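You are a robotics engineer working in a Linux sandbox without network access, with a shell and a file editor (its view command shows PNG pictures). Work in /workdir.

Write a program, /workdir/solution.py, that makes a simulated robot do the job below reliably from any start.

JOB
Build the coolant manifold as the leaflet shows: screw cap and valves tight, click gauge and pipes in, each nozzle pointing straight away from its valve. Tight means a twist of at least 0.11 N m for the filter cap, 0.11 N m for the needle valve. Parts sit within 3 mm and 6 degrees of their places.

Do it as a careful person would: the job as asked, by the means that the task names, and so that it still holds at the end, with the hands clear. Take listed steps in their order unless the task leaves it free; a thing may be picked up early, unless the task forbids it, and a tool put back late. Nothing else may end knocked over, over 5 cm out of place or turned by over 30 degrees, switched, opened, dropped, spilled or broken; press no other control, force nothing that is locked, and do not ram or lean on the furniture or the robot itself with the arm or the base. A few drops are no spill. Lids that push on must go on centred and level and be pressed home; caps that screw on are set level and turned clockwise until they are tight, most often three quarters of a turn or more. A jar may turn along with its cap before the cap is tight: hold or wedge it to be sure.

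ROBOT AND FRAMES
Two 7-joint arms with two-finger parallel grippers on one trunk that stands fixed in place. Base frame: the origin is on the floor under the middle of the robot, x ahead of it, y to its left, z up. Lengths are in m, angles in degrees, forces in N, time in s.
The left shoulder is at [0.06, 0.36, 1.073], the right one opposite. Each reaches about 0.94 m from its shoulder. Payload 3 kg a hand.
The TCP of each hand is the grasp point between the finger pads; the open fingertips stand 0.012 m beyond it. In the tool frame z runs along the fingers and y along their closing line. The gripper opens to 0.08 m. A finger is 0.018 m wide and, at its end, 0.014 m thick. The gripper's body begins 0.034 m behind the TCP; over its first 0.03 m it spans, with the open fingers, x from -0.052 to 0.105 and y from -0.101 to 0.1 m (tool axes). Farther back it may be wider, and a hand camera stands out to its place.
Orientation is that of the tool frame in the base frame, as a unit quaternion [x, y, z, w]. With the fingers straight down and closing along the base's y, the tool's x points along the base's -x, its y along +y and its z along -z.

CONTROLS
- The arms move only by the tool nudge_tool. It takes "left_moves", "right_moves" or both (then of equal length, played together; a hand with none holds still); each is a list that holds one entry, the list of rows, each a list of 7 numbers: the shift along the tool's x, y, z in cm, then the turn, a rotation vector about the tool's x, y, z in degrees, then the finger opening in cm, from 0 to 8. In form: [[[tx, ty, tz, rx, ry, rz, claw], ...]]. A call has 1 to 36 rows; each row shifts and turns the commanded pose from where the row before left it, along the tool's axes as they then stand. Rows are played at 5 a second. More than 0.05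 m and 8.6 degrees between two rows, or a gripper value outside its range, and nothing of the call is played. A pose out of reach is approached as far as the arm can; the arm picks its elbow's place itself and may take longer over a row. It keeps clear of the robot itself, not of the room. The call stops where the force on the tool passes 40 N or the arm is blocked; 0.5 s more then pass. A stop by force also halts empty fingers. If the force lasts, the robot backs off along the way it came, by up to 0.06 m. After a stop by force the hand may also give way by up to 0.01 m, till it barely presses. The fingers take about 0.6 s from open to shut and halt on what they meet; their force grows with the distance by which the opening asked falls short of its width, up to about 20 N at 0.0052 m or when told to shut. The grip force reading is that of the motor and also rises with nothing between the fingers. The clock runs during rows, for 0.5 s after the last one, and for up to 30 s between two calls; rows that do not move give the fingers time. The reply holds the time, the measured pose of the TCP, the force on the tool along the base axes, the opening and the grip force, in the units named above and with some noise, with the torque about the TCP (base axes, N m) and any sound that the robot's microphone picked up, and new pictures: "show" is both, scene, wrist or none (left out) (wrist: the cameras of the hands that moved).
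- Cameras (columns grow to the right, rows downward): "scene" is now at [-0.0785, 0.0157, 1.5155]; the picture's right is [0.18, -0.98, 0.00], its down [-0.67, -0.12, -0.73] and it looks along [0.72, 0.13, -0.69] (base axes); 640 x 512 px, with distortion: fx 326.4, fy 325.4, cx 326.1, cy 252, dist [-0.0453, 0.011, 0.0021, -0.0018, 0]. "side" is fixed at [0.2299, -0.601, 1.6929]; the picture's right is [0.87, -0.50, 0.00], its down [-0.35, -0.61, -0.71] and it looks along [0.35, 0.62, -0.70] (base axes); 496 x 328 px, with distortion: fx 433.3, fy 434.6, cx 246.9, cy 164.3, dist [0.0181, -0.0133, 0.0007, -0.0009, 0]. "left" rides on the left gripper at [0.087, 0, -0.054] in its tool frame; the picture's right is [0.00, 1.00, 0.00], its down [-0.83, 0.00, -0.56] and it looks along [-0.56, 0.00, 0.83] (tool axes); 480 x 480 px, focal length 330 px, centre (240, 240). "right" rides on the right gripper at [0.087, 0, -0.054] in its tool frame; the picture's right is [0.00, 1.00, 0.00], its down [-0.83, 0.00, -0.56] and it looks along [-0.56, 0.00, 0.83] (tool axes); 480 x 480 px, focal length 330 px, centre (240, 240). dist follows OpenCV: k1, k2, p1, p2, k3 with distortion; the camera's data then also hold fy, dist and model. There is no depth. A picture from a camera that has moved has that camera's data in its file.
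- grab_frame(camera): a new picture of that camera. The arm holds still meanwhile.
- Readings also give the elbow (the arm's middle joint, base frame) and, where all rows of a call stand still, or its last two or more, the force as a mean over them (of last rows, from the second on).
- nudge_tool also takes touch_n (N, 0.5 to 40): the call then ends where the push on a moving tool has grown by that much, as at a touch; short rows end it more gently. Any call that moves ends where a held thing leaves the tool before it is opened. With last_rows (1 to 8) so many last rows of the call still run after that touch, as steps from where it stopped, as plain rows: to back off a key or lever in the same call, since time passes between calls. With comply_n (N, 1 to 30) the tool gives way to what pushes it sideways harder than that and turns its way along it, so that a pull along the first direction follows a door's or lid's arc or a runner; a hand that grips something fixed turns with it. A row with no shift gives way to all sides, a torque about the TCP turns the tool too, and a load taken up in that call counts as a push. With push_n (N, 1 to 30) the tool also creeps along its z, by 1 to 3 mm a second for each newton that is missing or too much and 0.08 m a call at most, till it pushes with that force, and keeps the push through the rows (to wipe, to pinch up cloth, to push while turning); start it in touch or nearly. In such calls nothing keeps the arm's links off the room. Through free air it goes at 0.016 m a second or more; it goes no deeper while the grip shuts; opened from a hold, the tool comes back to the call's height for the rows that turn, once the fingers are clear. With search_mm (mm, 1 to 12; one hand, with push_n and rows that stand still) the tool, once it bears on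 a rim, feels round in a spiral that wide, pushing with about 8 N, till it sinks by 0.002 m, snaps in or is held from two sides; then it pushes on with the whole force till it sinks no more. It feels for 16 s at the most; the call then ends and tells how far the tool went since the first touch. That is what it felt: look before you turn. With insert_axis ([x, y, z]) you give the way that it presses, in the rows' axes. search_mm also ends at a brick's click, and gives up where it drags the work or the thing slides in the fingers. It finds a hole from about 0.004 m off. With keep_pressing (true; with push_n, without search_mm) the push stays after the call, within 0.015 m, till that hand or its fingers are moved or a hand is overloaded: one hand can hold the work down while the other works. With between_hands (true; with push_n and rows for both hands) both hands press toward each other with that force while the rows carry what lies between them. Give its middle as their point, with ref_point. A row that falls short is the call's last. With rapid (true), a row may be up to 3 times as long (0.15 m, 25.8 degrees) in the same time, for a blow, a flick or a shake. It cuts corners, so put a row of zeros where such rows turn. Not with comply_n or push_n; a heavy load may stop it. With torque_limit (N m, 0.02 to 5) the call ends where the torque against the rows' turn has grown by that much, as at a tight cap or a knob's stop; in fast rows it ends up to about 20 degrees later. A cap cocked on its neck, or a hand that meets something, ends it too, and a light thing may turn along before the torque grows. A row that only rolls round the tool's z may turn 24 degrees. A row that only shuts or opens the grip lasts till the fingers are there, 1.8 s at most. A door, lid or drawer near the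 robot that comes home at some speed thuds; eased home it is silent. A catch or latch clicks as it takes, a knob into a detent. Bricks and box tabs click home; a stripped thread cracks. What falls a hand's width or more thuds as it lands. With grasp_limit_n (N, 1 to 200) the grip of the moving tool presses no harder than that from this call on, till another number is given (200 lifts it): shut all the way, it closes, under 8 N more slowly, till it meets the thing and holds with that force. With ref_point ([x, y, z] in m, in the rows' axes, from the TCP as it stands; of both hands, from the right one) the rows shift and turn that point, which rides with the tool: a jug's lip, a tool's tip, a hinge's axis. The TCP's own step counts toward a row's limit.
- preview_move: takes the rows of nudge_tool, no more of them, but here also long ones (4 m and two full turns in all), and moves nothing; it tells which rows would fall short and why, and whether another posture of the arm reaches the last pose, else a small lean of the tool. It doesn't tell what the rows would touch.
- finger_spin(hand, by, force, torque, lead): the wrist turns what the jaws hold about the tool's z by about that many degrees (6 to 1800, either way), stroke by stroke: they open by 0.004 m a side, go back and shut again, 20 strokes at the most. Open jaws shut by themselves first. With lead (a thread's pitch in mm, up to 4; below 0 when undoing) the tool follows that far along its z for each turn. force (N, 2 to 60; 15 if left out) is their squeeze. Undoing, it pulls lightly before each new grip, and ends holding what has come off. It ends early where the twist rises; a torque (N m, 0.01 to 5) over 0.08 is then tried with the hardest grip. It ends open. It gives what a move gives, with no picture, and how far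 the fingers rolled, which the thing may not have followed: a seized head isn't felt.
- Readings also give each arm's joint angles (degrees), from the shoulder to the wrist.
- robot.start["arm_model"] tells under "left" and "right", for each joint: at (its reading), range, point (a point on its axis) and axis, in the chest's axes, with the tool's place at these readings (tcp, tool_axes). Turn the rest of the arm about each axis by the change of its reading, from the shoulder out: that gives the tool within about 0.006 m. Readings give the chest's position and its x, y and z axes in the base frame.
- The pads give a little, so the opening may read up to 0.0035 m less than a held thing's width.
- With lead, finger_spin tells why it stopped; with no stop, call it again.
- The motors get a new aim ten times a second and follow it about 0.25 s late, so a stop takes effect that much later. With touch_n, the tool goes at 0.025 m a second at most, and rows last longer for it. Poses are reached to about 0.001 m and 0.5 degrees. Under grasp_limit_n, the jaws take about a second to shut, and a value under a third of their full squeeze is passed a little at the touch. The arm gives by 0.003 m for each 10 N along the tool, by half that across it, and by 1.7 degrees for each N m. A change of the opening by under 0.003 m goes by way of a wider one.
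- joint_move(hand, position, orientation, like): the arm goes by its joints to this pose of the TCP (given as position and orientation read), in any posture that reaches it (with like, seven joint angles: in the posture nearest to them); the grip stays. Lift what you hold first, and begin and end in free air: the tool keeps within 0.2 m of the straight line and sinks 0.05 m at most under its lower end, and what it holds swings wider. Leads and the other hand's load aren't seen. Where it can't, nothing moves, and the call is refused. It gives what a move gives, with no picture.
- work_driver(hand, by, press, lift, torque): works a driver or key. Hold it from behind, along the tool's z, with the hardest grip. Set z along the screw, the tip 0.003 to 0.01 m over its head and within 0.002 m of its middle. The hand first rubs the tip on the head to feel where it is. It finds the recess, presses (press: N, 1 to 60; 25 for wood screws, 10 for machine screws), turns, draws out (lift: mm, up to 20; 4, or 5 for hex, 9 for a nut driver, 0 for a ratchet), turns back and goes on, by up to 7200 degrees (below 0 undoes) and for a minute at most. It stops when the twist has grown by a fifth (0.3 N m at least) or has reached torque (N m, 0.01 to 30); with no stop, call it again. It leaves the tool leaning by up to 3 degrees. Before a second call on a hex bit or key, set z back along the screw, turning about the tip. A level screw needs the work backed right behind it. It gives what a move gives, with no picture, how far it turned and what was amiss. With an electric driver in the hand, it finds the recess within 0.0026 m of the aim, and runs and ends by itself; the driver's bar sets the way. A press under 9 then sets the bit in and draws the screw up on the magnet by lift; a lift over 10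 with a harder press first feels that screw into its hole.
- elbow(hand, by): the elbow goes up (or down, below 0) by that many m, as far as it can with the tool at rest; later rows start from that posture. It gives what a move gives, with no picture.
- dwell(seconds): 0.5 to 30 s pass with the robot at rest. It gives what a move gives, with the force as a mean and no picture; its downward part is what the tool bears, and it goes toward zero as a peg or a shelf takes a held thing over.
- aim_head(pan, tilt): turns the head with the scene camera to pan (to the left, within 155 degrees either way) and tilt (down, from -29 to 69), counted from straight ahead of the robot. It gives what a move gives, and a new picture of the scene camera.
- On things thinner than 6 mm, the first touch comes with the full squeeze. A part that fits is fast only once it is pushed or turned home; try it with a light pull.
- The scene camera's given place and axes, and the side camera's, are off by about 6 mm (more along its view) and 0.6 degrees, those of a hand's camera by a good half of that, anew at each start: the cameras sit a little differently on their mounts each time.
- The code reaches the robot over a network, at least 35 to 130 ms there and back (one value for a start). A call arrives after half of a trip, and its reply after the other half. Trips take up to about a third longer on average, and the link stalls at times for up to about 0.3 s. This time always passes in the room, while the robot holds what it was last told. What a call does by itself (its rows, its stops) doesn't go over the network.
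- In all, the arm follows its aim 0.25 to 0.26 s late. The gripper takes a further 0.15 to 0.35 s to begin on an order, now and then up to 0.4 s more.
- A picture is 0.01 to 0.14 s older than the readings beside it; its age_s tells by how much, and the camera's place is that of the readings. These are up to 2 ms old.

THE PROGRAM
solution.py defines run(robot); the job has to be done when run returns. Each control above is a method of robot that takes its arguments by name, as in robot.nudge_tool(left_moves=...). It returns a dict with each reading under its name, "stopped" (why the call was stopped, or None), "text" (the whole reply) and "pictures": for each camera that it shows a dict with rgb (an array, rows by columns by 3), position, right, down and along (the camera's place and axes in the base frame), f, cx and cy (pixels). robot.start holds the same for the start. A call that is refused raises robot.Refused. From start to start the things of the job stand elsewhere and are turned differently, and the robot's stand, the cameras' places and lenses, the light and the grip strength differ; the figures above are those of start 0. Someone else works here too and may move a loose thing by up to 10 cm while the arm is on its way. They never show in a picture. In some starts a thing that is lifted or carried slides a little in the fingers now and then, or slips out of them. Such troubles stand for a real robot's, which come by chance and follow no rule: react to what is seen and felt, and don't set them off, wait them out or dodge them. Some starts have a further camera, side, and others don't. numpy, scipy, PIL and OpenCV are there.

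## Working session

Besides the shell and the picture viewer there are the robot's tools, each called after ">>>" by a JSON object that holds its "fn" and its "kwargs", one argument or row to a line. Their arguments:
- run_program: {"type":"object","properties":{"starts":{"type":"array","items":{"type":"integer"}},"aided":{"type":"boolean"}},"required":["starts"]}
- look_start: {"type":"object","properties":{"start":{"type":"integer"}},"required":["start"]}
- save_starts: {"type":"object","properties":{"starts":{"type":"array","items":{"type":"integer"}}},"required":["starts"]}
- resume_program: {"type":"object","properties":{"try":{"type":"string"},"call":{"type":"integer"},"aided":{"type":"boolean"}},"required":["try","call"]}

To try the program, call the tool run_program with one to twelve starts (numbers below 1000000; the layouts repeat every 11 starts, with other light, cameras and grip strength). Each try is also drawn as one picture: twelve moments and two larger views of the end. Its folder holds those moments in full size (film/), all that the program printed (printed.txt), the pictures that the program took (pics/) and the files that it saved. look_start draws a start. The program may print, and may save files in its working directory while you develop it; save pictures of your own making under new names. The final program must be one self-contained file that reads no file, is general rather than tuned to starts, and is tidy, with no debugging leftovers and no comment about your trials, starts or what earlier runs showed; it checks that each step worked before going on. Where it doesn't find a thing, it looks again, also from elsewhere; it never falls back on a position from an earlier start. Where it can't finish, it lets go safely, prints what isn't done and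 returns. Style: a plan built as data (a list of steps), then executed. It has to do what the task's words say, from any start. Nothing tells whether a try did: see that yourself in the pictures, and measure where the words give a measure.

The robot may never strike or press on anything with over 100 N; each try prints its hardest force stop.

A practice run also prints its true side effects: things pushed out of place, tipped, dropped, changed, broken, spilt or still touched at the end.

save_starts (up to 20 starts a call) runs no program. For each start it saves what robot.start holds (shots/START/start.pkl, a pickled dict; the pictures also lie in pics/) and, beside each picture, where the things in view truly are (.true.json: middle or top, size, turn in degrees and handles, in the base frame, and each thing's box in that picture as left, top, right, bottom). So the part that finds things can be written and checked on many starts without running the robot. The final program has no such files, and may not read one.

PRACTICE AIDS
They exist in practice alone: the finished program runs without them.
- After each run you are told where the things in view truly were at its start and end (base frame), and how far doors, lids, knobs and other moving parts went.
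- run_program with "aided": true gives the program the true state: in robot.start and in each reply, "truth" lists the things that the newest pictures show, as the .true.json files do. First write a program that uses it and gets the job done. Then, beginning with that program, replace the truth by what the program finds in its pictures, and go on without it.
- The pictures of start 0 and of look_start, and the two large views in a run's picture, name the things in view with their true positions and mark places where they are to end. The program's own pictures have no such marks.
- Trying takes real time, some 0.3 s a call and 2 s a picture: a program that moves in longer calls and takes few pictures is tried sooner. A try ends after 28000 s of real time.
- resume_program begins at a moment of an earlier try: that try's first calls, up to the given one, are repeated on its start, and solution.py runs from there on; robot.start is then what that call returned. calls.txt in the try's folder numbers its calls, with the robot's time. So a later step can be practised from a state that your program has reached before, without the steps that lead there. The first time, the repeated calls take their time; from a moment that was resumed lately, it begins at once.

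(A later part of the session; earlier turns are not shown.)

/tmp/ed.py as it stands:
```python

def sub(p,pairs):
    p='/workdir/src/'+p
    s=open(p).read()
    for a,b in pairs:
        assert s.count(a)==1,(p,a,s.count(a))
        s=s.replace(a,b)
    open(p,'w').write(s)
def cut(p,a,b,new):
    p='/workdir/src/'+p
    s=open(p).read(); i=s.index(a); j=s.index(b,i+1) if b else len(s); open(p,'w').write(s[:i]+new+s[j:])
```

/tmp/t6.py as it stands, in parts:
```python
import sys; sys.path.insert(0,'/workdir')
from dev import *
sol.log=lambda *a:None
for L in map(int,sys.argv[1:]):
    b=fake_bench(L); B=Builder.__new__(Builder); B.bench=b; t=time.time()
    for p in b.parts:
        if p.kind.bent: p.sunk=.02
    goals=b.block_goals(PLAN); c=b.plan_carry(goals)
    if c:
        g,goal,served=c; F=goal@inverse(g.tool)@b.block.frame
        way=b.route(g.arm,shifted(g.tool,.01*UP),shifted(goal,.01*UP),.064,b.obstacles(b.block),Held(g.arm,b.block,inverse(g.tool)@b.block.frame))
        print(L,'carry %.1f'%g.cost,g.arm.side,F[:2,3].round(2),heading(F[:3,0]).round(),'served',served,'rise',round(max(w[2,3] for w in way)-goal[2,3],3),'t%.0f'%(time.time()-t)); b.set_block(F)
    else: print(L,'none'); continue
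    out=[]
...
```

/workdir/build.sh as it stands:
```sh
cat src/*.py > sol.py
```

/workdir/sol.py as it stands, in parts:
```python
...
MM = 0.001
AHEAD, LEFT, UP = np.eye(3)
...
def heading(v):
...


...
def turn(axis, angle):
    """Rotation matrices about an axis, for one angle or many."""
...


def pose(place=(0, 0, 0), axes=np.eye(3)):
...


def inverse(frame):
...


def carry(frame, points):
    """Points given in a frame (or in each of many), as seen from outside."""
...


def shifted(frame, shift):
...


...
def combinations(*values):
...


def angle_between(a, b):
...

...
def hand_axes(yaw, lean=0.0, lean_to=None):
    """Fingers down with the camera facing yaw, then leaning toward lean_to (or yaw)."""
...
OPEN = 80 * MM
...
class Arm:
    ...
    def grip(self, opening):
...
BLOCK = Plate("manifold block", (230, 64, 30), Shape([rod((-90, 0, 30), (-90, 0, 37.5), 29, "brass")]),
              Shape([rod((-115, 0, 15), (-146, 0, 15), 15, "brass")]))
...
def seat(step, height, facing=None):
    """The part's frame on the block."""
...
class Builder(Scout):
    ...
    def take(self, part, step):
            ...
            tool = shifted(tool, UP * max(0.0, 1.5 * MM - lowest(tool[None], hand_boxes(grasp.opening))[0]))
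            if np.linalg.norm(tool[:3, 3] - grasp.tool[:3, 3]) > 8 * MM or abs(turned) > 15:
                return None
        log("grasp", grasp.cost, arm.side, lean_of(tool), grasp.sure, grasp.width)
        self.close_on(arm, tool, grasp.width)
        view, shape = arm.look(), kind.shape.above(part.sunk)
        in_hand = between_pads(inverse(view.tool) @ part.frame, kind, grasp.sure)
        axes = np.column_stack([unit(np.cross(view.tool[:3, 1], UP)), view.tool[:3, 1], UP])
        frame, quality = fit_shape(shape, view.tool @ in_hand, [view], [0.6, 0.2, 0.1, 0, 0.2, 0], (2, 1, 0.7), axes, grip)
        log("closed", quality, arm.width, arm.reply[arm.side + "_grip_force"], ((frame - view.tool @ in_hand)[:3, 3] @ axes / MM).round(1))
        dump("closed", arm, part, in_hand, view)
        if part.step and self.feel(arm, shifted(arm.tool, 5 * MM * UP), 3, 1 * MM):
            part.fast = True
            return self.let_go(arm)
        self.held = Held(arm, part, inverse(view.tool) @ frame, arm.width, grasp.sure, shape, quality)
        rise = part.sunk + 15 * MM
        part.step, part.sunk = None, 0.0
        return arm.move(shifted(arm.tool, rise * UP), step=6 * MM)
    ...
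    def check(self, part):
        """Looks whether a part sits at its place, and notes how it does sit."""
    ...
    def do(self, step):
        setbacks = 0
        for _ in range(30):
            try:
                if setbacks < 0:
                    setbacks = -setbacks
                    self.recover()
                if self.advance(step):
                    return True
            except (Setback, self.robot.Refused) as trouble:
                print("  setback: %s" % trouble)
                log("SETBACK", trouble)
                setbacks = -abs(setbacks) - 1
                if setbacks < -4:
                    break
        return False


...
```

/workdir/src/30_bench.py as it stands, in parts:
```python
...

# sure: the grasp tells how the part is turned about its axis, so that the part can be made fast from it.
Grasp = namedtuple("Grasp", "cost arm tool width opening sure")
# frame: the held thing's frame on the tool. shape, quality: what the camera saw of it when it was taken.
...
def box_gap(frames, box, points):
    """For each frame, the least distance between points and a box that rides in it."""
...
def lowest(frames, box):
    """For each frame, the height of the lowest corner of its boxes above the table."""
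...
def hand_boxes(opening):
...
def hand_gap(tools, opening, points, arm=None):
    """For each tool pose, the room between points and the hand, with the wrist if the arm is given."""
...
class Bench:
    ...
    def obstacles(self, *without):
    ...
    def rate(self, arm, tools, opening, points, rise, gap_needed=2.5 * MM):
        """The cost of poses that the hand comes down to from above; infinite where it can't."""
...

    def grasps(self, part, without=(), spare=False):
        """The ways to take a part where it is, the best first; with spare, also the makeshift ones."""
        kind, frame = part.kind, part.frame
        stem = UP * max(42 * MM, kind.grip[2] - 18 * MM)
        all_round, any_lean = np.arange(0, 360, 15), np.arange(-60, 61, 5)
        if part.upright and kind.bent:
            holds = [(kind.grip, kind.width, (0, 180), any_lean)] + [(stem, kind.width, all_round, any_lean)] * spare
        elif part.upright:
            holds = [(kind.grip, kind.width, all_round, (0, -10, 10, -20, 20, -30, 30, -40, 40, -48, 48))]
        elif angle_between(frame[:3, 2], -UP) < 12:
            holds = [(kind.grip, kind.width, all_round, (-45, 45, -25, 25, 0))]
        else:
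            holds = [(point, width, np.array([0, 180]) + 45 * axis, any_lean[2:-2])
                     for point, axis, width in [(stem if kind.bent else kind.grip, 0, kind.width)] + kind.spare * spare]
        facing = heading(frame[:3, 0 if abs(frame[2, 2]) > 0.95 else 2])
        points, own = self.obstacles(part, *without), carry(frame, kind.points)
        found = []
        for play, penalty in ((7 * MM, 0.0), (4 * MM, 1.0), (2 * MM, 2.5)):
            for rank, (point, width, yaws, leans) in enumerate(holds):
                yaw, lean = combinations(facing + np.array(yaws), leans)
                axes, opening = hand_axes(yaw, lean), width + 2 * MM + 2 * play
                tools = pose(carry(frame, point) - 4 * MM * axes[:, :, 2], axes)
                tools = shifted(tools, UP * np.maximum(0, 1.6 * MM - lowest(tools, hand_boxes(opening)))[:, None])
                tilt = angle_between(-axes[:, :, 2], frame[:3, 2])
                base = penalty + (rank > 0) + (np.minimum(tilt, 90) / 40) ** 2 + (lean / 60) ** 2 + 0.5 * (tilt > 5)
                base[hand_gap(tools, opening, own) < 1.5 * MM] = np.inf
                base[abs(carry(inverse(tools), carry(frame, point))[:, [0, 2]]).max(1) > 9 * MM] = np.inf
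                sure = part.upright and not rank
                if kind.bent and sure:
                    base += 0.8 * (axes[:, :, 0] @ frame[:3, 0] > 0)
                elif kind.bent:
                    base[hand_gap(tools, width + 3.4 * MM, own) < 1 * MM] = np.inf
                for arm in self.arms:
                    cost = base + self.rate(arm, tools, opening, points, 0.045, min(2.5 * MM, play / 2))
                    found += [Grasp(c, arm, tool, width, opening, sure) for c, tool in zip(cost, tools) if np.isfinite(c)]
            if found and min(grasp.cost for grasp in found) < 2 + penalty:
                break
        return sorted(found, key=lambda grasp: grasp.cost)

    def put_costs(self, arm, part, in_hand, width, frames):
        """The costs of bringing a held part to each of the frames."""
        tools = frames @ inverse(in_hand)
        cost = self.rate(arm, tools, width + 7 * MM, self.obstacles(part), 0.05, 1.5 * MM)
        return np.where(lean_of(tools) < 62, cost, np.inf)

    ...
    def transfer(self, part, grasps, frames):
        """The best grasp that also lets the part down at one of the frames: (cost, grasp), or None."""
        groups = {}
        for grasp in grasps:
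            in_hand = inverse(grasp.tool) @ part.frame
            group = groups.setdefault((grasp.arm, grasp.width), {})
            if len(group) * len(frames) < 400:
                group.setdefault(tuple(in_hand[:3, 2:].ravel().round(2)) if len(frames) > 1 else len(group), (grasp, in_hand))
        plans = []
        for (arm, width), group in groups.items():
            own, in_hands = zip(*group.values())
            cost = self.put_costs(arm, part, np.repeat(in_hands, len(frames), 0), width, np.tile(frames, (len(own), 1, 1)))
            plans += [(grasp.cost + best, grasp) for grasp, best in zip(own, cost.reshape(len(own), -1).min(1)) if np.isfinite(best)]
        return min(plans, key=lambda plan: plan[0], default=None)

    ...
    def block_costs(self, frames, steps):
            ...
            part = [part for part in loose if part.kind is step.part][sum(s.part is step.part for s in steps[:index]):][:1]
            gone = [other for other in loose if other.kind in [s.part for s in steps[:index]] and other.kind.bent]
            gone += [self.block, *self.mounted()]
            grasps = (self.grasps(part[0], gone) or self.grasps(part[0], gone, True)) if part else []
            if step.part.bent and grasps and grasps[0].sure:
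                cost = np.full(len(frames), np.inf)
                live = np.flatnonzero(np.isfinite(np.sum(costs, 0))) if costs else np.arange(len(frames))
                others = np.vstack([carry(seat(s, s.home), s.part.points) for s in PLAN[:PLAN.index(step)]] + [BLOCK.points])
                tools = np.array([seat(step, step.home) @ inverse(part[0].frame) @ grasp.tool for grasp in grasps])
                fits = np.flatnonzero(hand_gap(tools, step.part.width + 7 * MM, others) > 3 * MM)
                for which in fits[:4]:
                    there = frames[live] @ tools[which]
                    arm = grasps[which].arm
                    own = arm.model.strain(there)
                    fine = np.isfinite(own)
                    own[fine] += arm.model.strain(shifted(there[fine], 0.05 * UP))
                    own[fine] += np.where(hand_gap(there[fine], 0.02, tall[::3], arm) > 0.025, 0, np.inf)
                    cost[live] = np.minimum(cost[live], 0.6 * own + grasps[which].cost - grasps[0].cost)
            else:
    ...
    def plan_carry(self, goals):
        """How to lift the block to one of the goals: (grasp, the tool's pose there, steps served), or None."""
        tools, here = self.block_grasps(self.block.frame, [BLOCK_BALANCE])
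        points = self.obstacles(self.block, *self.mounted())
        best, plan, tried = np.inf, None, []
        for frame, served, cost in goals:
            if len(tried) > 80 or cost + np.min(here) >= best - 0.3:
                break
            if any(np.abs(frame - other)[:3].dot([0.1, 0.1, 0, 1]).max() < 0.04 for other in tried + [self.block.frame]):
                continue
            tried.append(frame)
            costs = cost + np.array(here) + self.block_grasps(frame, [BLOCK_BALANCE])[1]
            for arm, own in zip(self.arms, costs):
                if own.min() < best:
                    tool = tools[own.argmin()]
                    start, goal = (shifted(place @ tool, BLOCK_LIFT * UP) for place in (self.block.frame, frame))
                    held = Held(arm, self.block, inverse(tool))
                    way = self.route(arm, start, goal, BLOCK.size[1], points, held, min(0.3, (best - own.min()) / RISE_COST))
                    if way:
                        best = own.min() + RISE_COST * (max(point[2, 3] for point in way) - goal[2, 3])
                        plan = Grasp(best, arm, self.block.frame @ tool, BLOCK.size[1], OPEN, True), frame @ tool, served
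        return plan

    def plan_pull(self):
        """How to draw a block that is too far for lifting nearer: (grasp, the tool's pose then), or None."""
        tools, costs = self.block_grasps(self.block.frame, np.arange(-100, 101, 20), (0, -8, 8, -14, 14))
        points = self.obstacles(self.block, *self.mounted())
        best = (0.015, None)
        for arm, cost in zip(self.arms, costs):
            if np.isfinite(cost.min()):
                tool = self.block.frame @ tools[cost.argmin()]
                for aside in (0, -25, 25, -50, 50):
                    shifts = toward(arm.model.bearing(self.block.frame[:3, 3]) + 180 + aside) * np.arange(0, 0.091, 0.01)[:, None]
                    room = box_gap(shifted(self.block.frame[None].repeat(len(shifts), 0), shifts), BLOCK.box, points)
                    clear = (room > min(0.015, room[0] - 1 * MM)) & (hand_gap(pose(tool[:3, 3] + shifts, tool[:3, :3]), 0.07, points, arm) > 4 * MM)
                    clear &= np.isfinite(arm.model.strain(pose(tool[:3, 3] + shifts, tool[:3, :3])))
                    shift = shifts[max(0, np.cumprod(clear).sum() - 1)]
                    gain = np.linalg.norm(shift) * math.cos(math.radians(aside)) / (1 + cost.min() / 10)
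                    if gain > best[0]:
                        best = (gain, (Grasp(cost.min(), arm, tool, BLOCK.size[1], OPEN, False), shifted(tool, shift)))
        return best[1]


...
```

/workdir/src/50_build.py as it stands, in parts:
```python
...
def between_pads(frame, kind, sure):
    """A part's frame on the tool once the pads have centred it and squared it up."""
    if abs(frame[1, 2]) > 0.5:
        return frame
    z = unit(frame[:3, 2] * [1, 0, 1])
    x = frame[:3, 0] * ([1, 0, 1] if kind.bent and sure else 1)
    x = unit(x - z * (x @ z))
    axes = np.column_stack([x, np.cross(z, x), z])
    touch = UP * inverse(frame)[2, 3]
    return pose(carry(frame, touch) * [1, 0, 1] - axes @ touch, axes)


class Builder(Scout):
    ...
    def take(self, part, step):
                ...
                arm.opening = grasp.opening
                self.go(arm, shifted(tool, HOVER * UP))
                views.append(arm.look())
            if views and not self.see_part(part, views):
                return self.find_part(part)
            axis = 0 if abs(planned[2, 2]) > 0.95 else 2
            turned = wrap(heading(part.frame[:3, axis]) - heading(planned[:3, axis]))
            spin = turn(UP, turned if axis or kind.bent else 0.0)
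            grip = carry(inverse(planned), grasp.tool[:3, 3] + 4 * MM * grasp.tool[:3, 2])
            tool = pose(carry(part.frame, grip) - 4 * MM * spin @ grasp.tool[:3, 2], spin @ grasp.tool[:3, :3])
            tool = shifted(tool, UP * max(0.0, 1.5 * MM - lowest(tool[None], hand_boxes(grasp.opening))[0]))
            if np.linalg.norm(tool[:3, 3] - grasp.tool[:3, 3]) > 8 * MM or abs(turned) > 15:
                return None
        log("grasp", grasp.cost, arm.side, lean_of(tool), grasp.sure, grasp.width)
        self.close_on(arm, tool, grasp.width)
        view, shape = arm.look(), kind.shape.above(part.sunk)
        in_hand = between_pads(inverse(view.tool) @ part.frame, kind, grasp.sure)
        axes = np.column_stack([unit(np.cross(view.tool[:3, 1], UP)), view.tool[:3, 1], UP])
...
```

```bash
cd /workdir; python3 - <<'EOF'
exec(open('/tmp/ed.py').read())
sub('30_bench.py',[('''# sure: the grasp tells how the part is turned about its axis, so that the part can be made fast from it.
Grasp = namedtuple("Grasp", "cost arm tool width opening sure")''','''# frame: the thing's frame on the tool once the pads have shut.
# sure: the grasp tells how the part is turned about its axis, so that the part can be made fast from it.
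Grasp = namedtuple("Grasp", "cost arm tool frame width opening sure")'''),
('Grasp(best, arm, self.block.frame @ tool, BLOCK.size[1], OPEN, True)','Grasp(best, arm, self.block.frame @ tool, held.frame, BLOCK.size[1], OPEN, True)'),
('Grasp(cost.min(), arm, tool, BLOCK.size[1], OPEN, False)','Grasp(cost.min(), arm, tool, inverse(tool) @ self.block.frame, BLOCK.size[1], OPEN, False)'),
('''            in_hand = inverse(grasp.tool) @ part.frame
            group =''','''            group ='''),
('''group.setdefault(tuple(in_hand[:3, 2:].ravel().round(2)) if len(frames) > 1 else len(group), (grasp, in_hand))''',
 '''group.setdefault(tuple(grasp.frame[:3, 2 * (len(frames) > 1):].ravel().round(2)), grasp)'''),
('''            own, in_hands = zip(*group.values())
            cost = self.put_costs(arm, part, np.repeat(in_hands, len(frames), 0), width, np.tile(frames, (len(own), 1, 1)))''',
'''            own = list(group.values())
            in_hands = np.repeat([grasp.frame for grasp in own], len(frames), 0)
            cost = self.put_costs(arm, part, in_hands, width, np.tile(frames, (len(own), 1, 1)))'''),
('''                tools = np.array([seat(step, step.home) @ inverse(part[0].frame) @ grasp.tool for grasp in grasps])''',
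'''                grasps = list({(grasp.arm, *grasp.frame.ravel().round(2)): grasp for grasp in grasps[::-1]}.values())
                grasps.sort(key=lambda grasp: grasp.cost)
                tools = np.array([seat(step, step.home) @ inverse(grasp.frame) for grasp in grasps])'''),
('for which in fits[:4]:','for which in fits[:6]:'),
])
cut('30_bench.py','    def grasps(','    def put_costs(','''    def grasps(self, part, without=(), spare=False):
        """The ways to take a part where it is, the best first; with spare, also the makeshift ones.

        A pipe that stands in a hole turns there as the pads shut, so it can be taken askew.
        """
        kind, frame = part.kind, part.frame
        points, own = self.obstacles(part, *without), carry(frame, kind.points)
        all_round, any_lean = np.arange(0, 360, 15), np.arange(-50, 51, 5)
        if part.upright and kind.bent:
            free = [twist for twist in (0, -20, 20, -36, 36, -50, 50) if not twist or box_gap(
                frame @ pose(axes=turn(UP, np.linspace(0, twist, 6))), kind.box * [[0, 1, 0], [1, 1, 1]] + [(kind.box[1, 2] - 12 * MM) * UP, 0 * UP], points).min() > 3 * MM]
            holds = [(kind.grip, kind.width, twist, (0, 180), any_lean, abs(twist) / 40) for twist in free]
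        elif part.upright:
            holds = [(kind.grip, kind.width, 0, all_round, (0, -10, 10, -20, 20, -30, 30, -40, 40, -48, 48), 0)]
        elif angle_between(frame[:3, 2], -UP) < 12:
            holds = [(kind.grip, kind.width, 0, all_round, (-45, 45, -25, 25, 0), 0)]
        else:
            main = (UP * max(42 * MM, kind.grip[2] - 18 * MM) if kind.bent else kind.grip, 0, kind.width)
            holds = [(point, width, 0, np.array([0, 180]) + 45 * axis, any_lean, min(rank, 1))
                     for rank, (point, axis, width) in enumerate([main] + kind.spare * spare)]
        found = []
        for play, tight in ((7 * MM, 0.0), (4 * MM, 1.0), (2 * MM, 2.5)):
            for point, width, twist, yaws, leans, extra in holds:
                taken = frame @ pose(axes=turn(UP, twist))
                yaw, lean = combinations(heading(taken[:3, 0 if abs(frame[2, 2]) > 0.95 else 2]) + np.array(yaws), leans)
                axes = hand_axes(yaw, lean)
                opening = width + 2 * MM + 2 * play + 26 * MM * math.tan(math.radians(abs(twist)))
                tools = pose(carry(taken, point) - 4 * MM * axes[:, :, 2], axes)
                tools = shifted(tools, UP * np.maximum(0, 1.6 * MM - lowest(tools, hand_boxes(opening)))[:, None])
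                tilt = angle_between(-axes[:, :, 2], frame[:3, 2])
                base = tight + extra + (np.minimum(tilt, 90) / 40) ** 2 + (lean / 60) ** 2 + 0.5 * (tilt > 5)
                base[hand_gap(tools, opening, own) < 1.5 * MM] = np.inf
                base[abs(carry(inverse(tools), carry(taken, point))[:, [0, 2]]).max(1) > 9 * MM] = np.inf
                if kind.bent and part.upright:
                    base += 0.5 * (axes[:, :, 0] @ taken[:3, 0] > 0)
                elif kind.bent:
                    base[hand_gap(tools, width + 3.4 * MM, own) < 1 * MM] = np.inf
                tools, base = tools[np.isfinite(base)], base[np.isfinite(base)]
                for arm in self.arms:
                    costs = base + self.rate(arm, tools, opening, points, 0.045, min(2.5 * MM, play / 2))
                    found += [Grasp(cost, arm, tool, inverse(tool) @ taken, width, opening, part.upright)
                              for cost, tool in zip(costs, tools) if np.isfinite(cost)]
            if found and min(grasp.cost for grasp in found) < 2.5 + tight:
                break
        return sorted(found, key=lambda grasp: grasp.cost)

''')
sub('50_build.py',[('''            grip = carry(inverse(planned), grasp.tool[:3, 3] + 4 * MM * grasp.tool[:3, 2])
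''','''            grip = carry(inverse(planned), carry(grasp.tool, 4 * MM * UP))
'''),
('''    x = frame[:3, 0] * ([1, 0, 1] if kind.bent and sure else 1)
''','''    x = frame[:3, 0] * ([1, 0, 1] if kind.bent and sure else 1)
''')])
EOF
sh build.sh; (python3 /tmp/t6.py 0 1 2 3 4 5 > /tmp/o1.txt 2>&1 &  python3 /tmp/t6.py 6 7 8 9 10 > /tmp/o2.txt 2>&1; wait); cat /tmp/o1.txt /tmp/o2.txt
```

```text
0 carry 17.2 left [0.73 0.05] 30.0 served 3 rise 0.05 t20
    l0.0/0 r0.0/0 l0.0/0 t24
1 carry 4.6 left [0.61 0.14] 90.0 served 9 rise 0.01 t12
    r0.0/0 r0.0/0 l0.0/0 l0.0/0 l0.0/0 l0.0/0 r3.2/29 r1.2/19 r4.0/39 t21
2 carry 21.3 left [0.79 0.19] 60.0 served 1 rise 0.05 t18
    l0.0/0 t19
3 carry 8.9 left [0.68 0.1 ] -120.0 served 9 rise 0.01 t7
    l2.6/48 l0.0/0 l0.0/0 l0.0/0 l0.6/9 l2.4/19? r2.1/4 r0.0/0 r1.0/19 t16
4 carry 4.6 left [0.65 0.08] 90.0 served 9 rise 0.01 t8
    r0.0/0 r0.0/0 l0.7/9 l0.0/0 l0.0/0 l0.0/0 r2.1/24 r0.0/4 r1.2/24 t17
5 carry 5.3 right [ 0.61 -0.45] -165.0 served 9 rise 0.01 t11
    r0.0/0 r0.4/0 r0.0/0 r0.0/0 r0.0/0 r2.6/29 r1.6/4 r0.0/0 r0.0/0 t19
6 carry 8.7 left [0.69 0.17] 106.0 served 9 rise 0.03 t13
    l0.7/0 r0.6/9 l0.0/0 l0.0/0 l0.0/0 l0.8/9 r3.5/34 r2.4/39 l2.5/29 t21
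7 none
8 carry 3.6 left [0.67 0.1 ] -105.0 served 9 rise 0.01 t10
    l0.0/0 l0.0/0 l0.0/0 l0.7/9 l0.0/0 l0.4/0 r2.0/4 r0.0/0 r0.2/4 t21
9 carry 9.2 left [ 0.61 -0.05] -90.0 served 9 rise 0.01 t13
    r0.0/0 l0.7/9 l0.9/9 l0.0/0 l0.0/0 l0.0/0 r1.7/4 r0.0/0 r0.4/4 t24
10 carry 11.3 left [ 0.63 -0.05] 90.0 served 9 rise 0.07 t10
    l0.0/0 r0.0/0 l0.0/0 l4.8/4? l2.9/24? l0.0/0 r1.6/4 r0.0/0 r0.0/0 t22
```

```bash
cd /workdir; python3 - <<'EOF'
exec(open('/tmp/ed.py').read())
sub('50_build.py',[('[0.6, 0.2, 0.1, 0, 0.2, 0], (2, 1, 0.7), axes, grip)','[0.6, 0.2, 0.1, 0, 0.2, 2 * kind.bent], (2, 1, 0.7), axes, grip)'),
('((frame - view.tool @ in_hand)[:3, 3] @ axes / MM).round(1))','((frame - view.tool @ in_hand)[:3, 3] @ axes / MM).round(1), angle_between(frame[:3, 0], (view.tool @ in_hand)[:3, 0]))'),
('print("  setback: %s" % trouble)','print("  setback: %s" % str(trouble).split(";")[0][:110])')])
EOF
sh build.sh; cp sol.py solution.py
cp /tmp/ed.py /tmp/t6.py .
```

```text
(no output)
```

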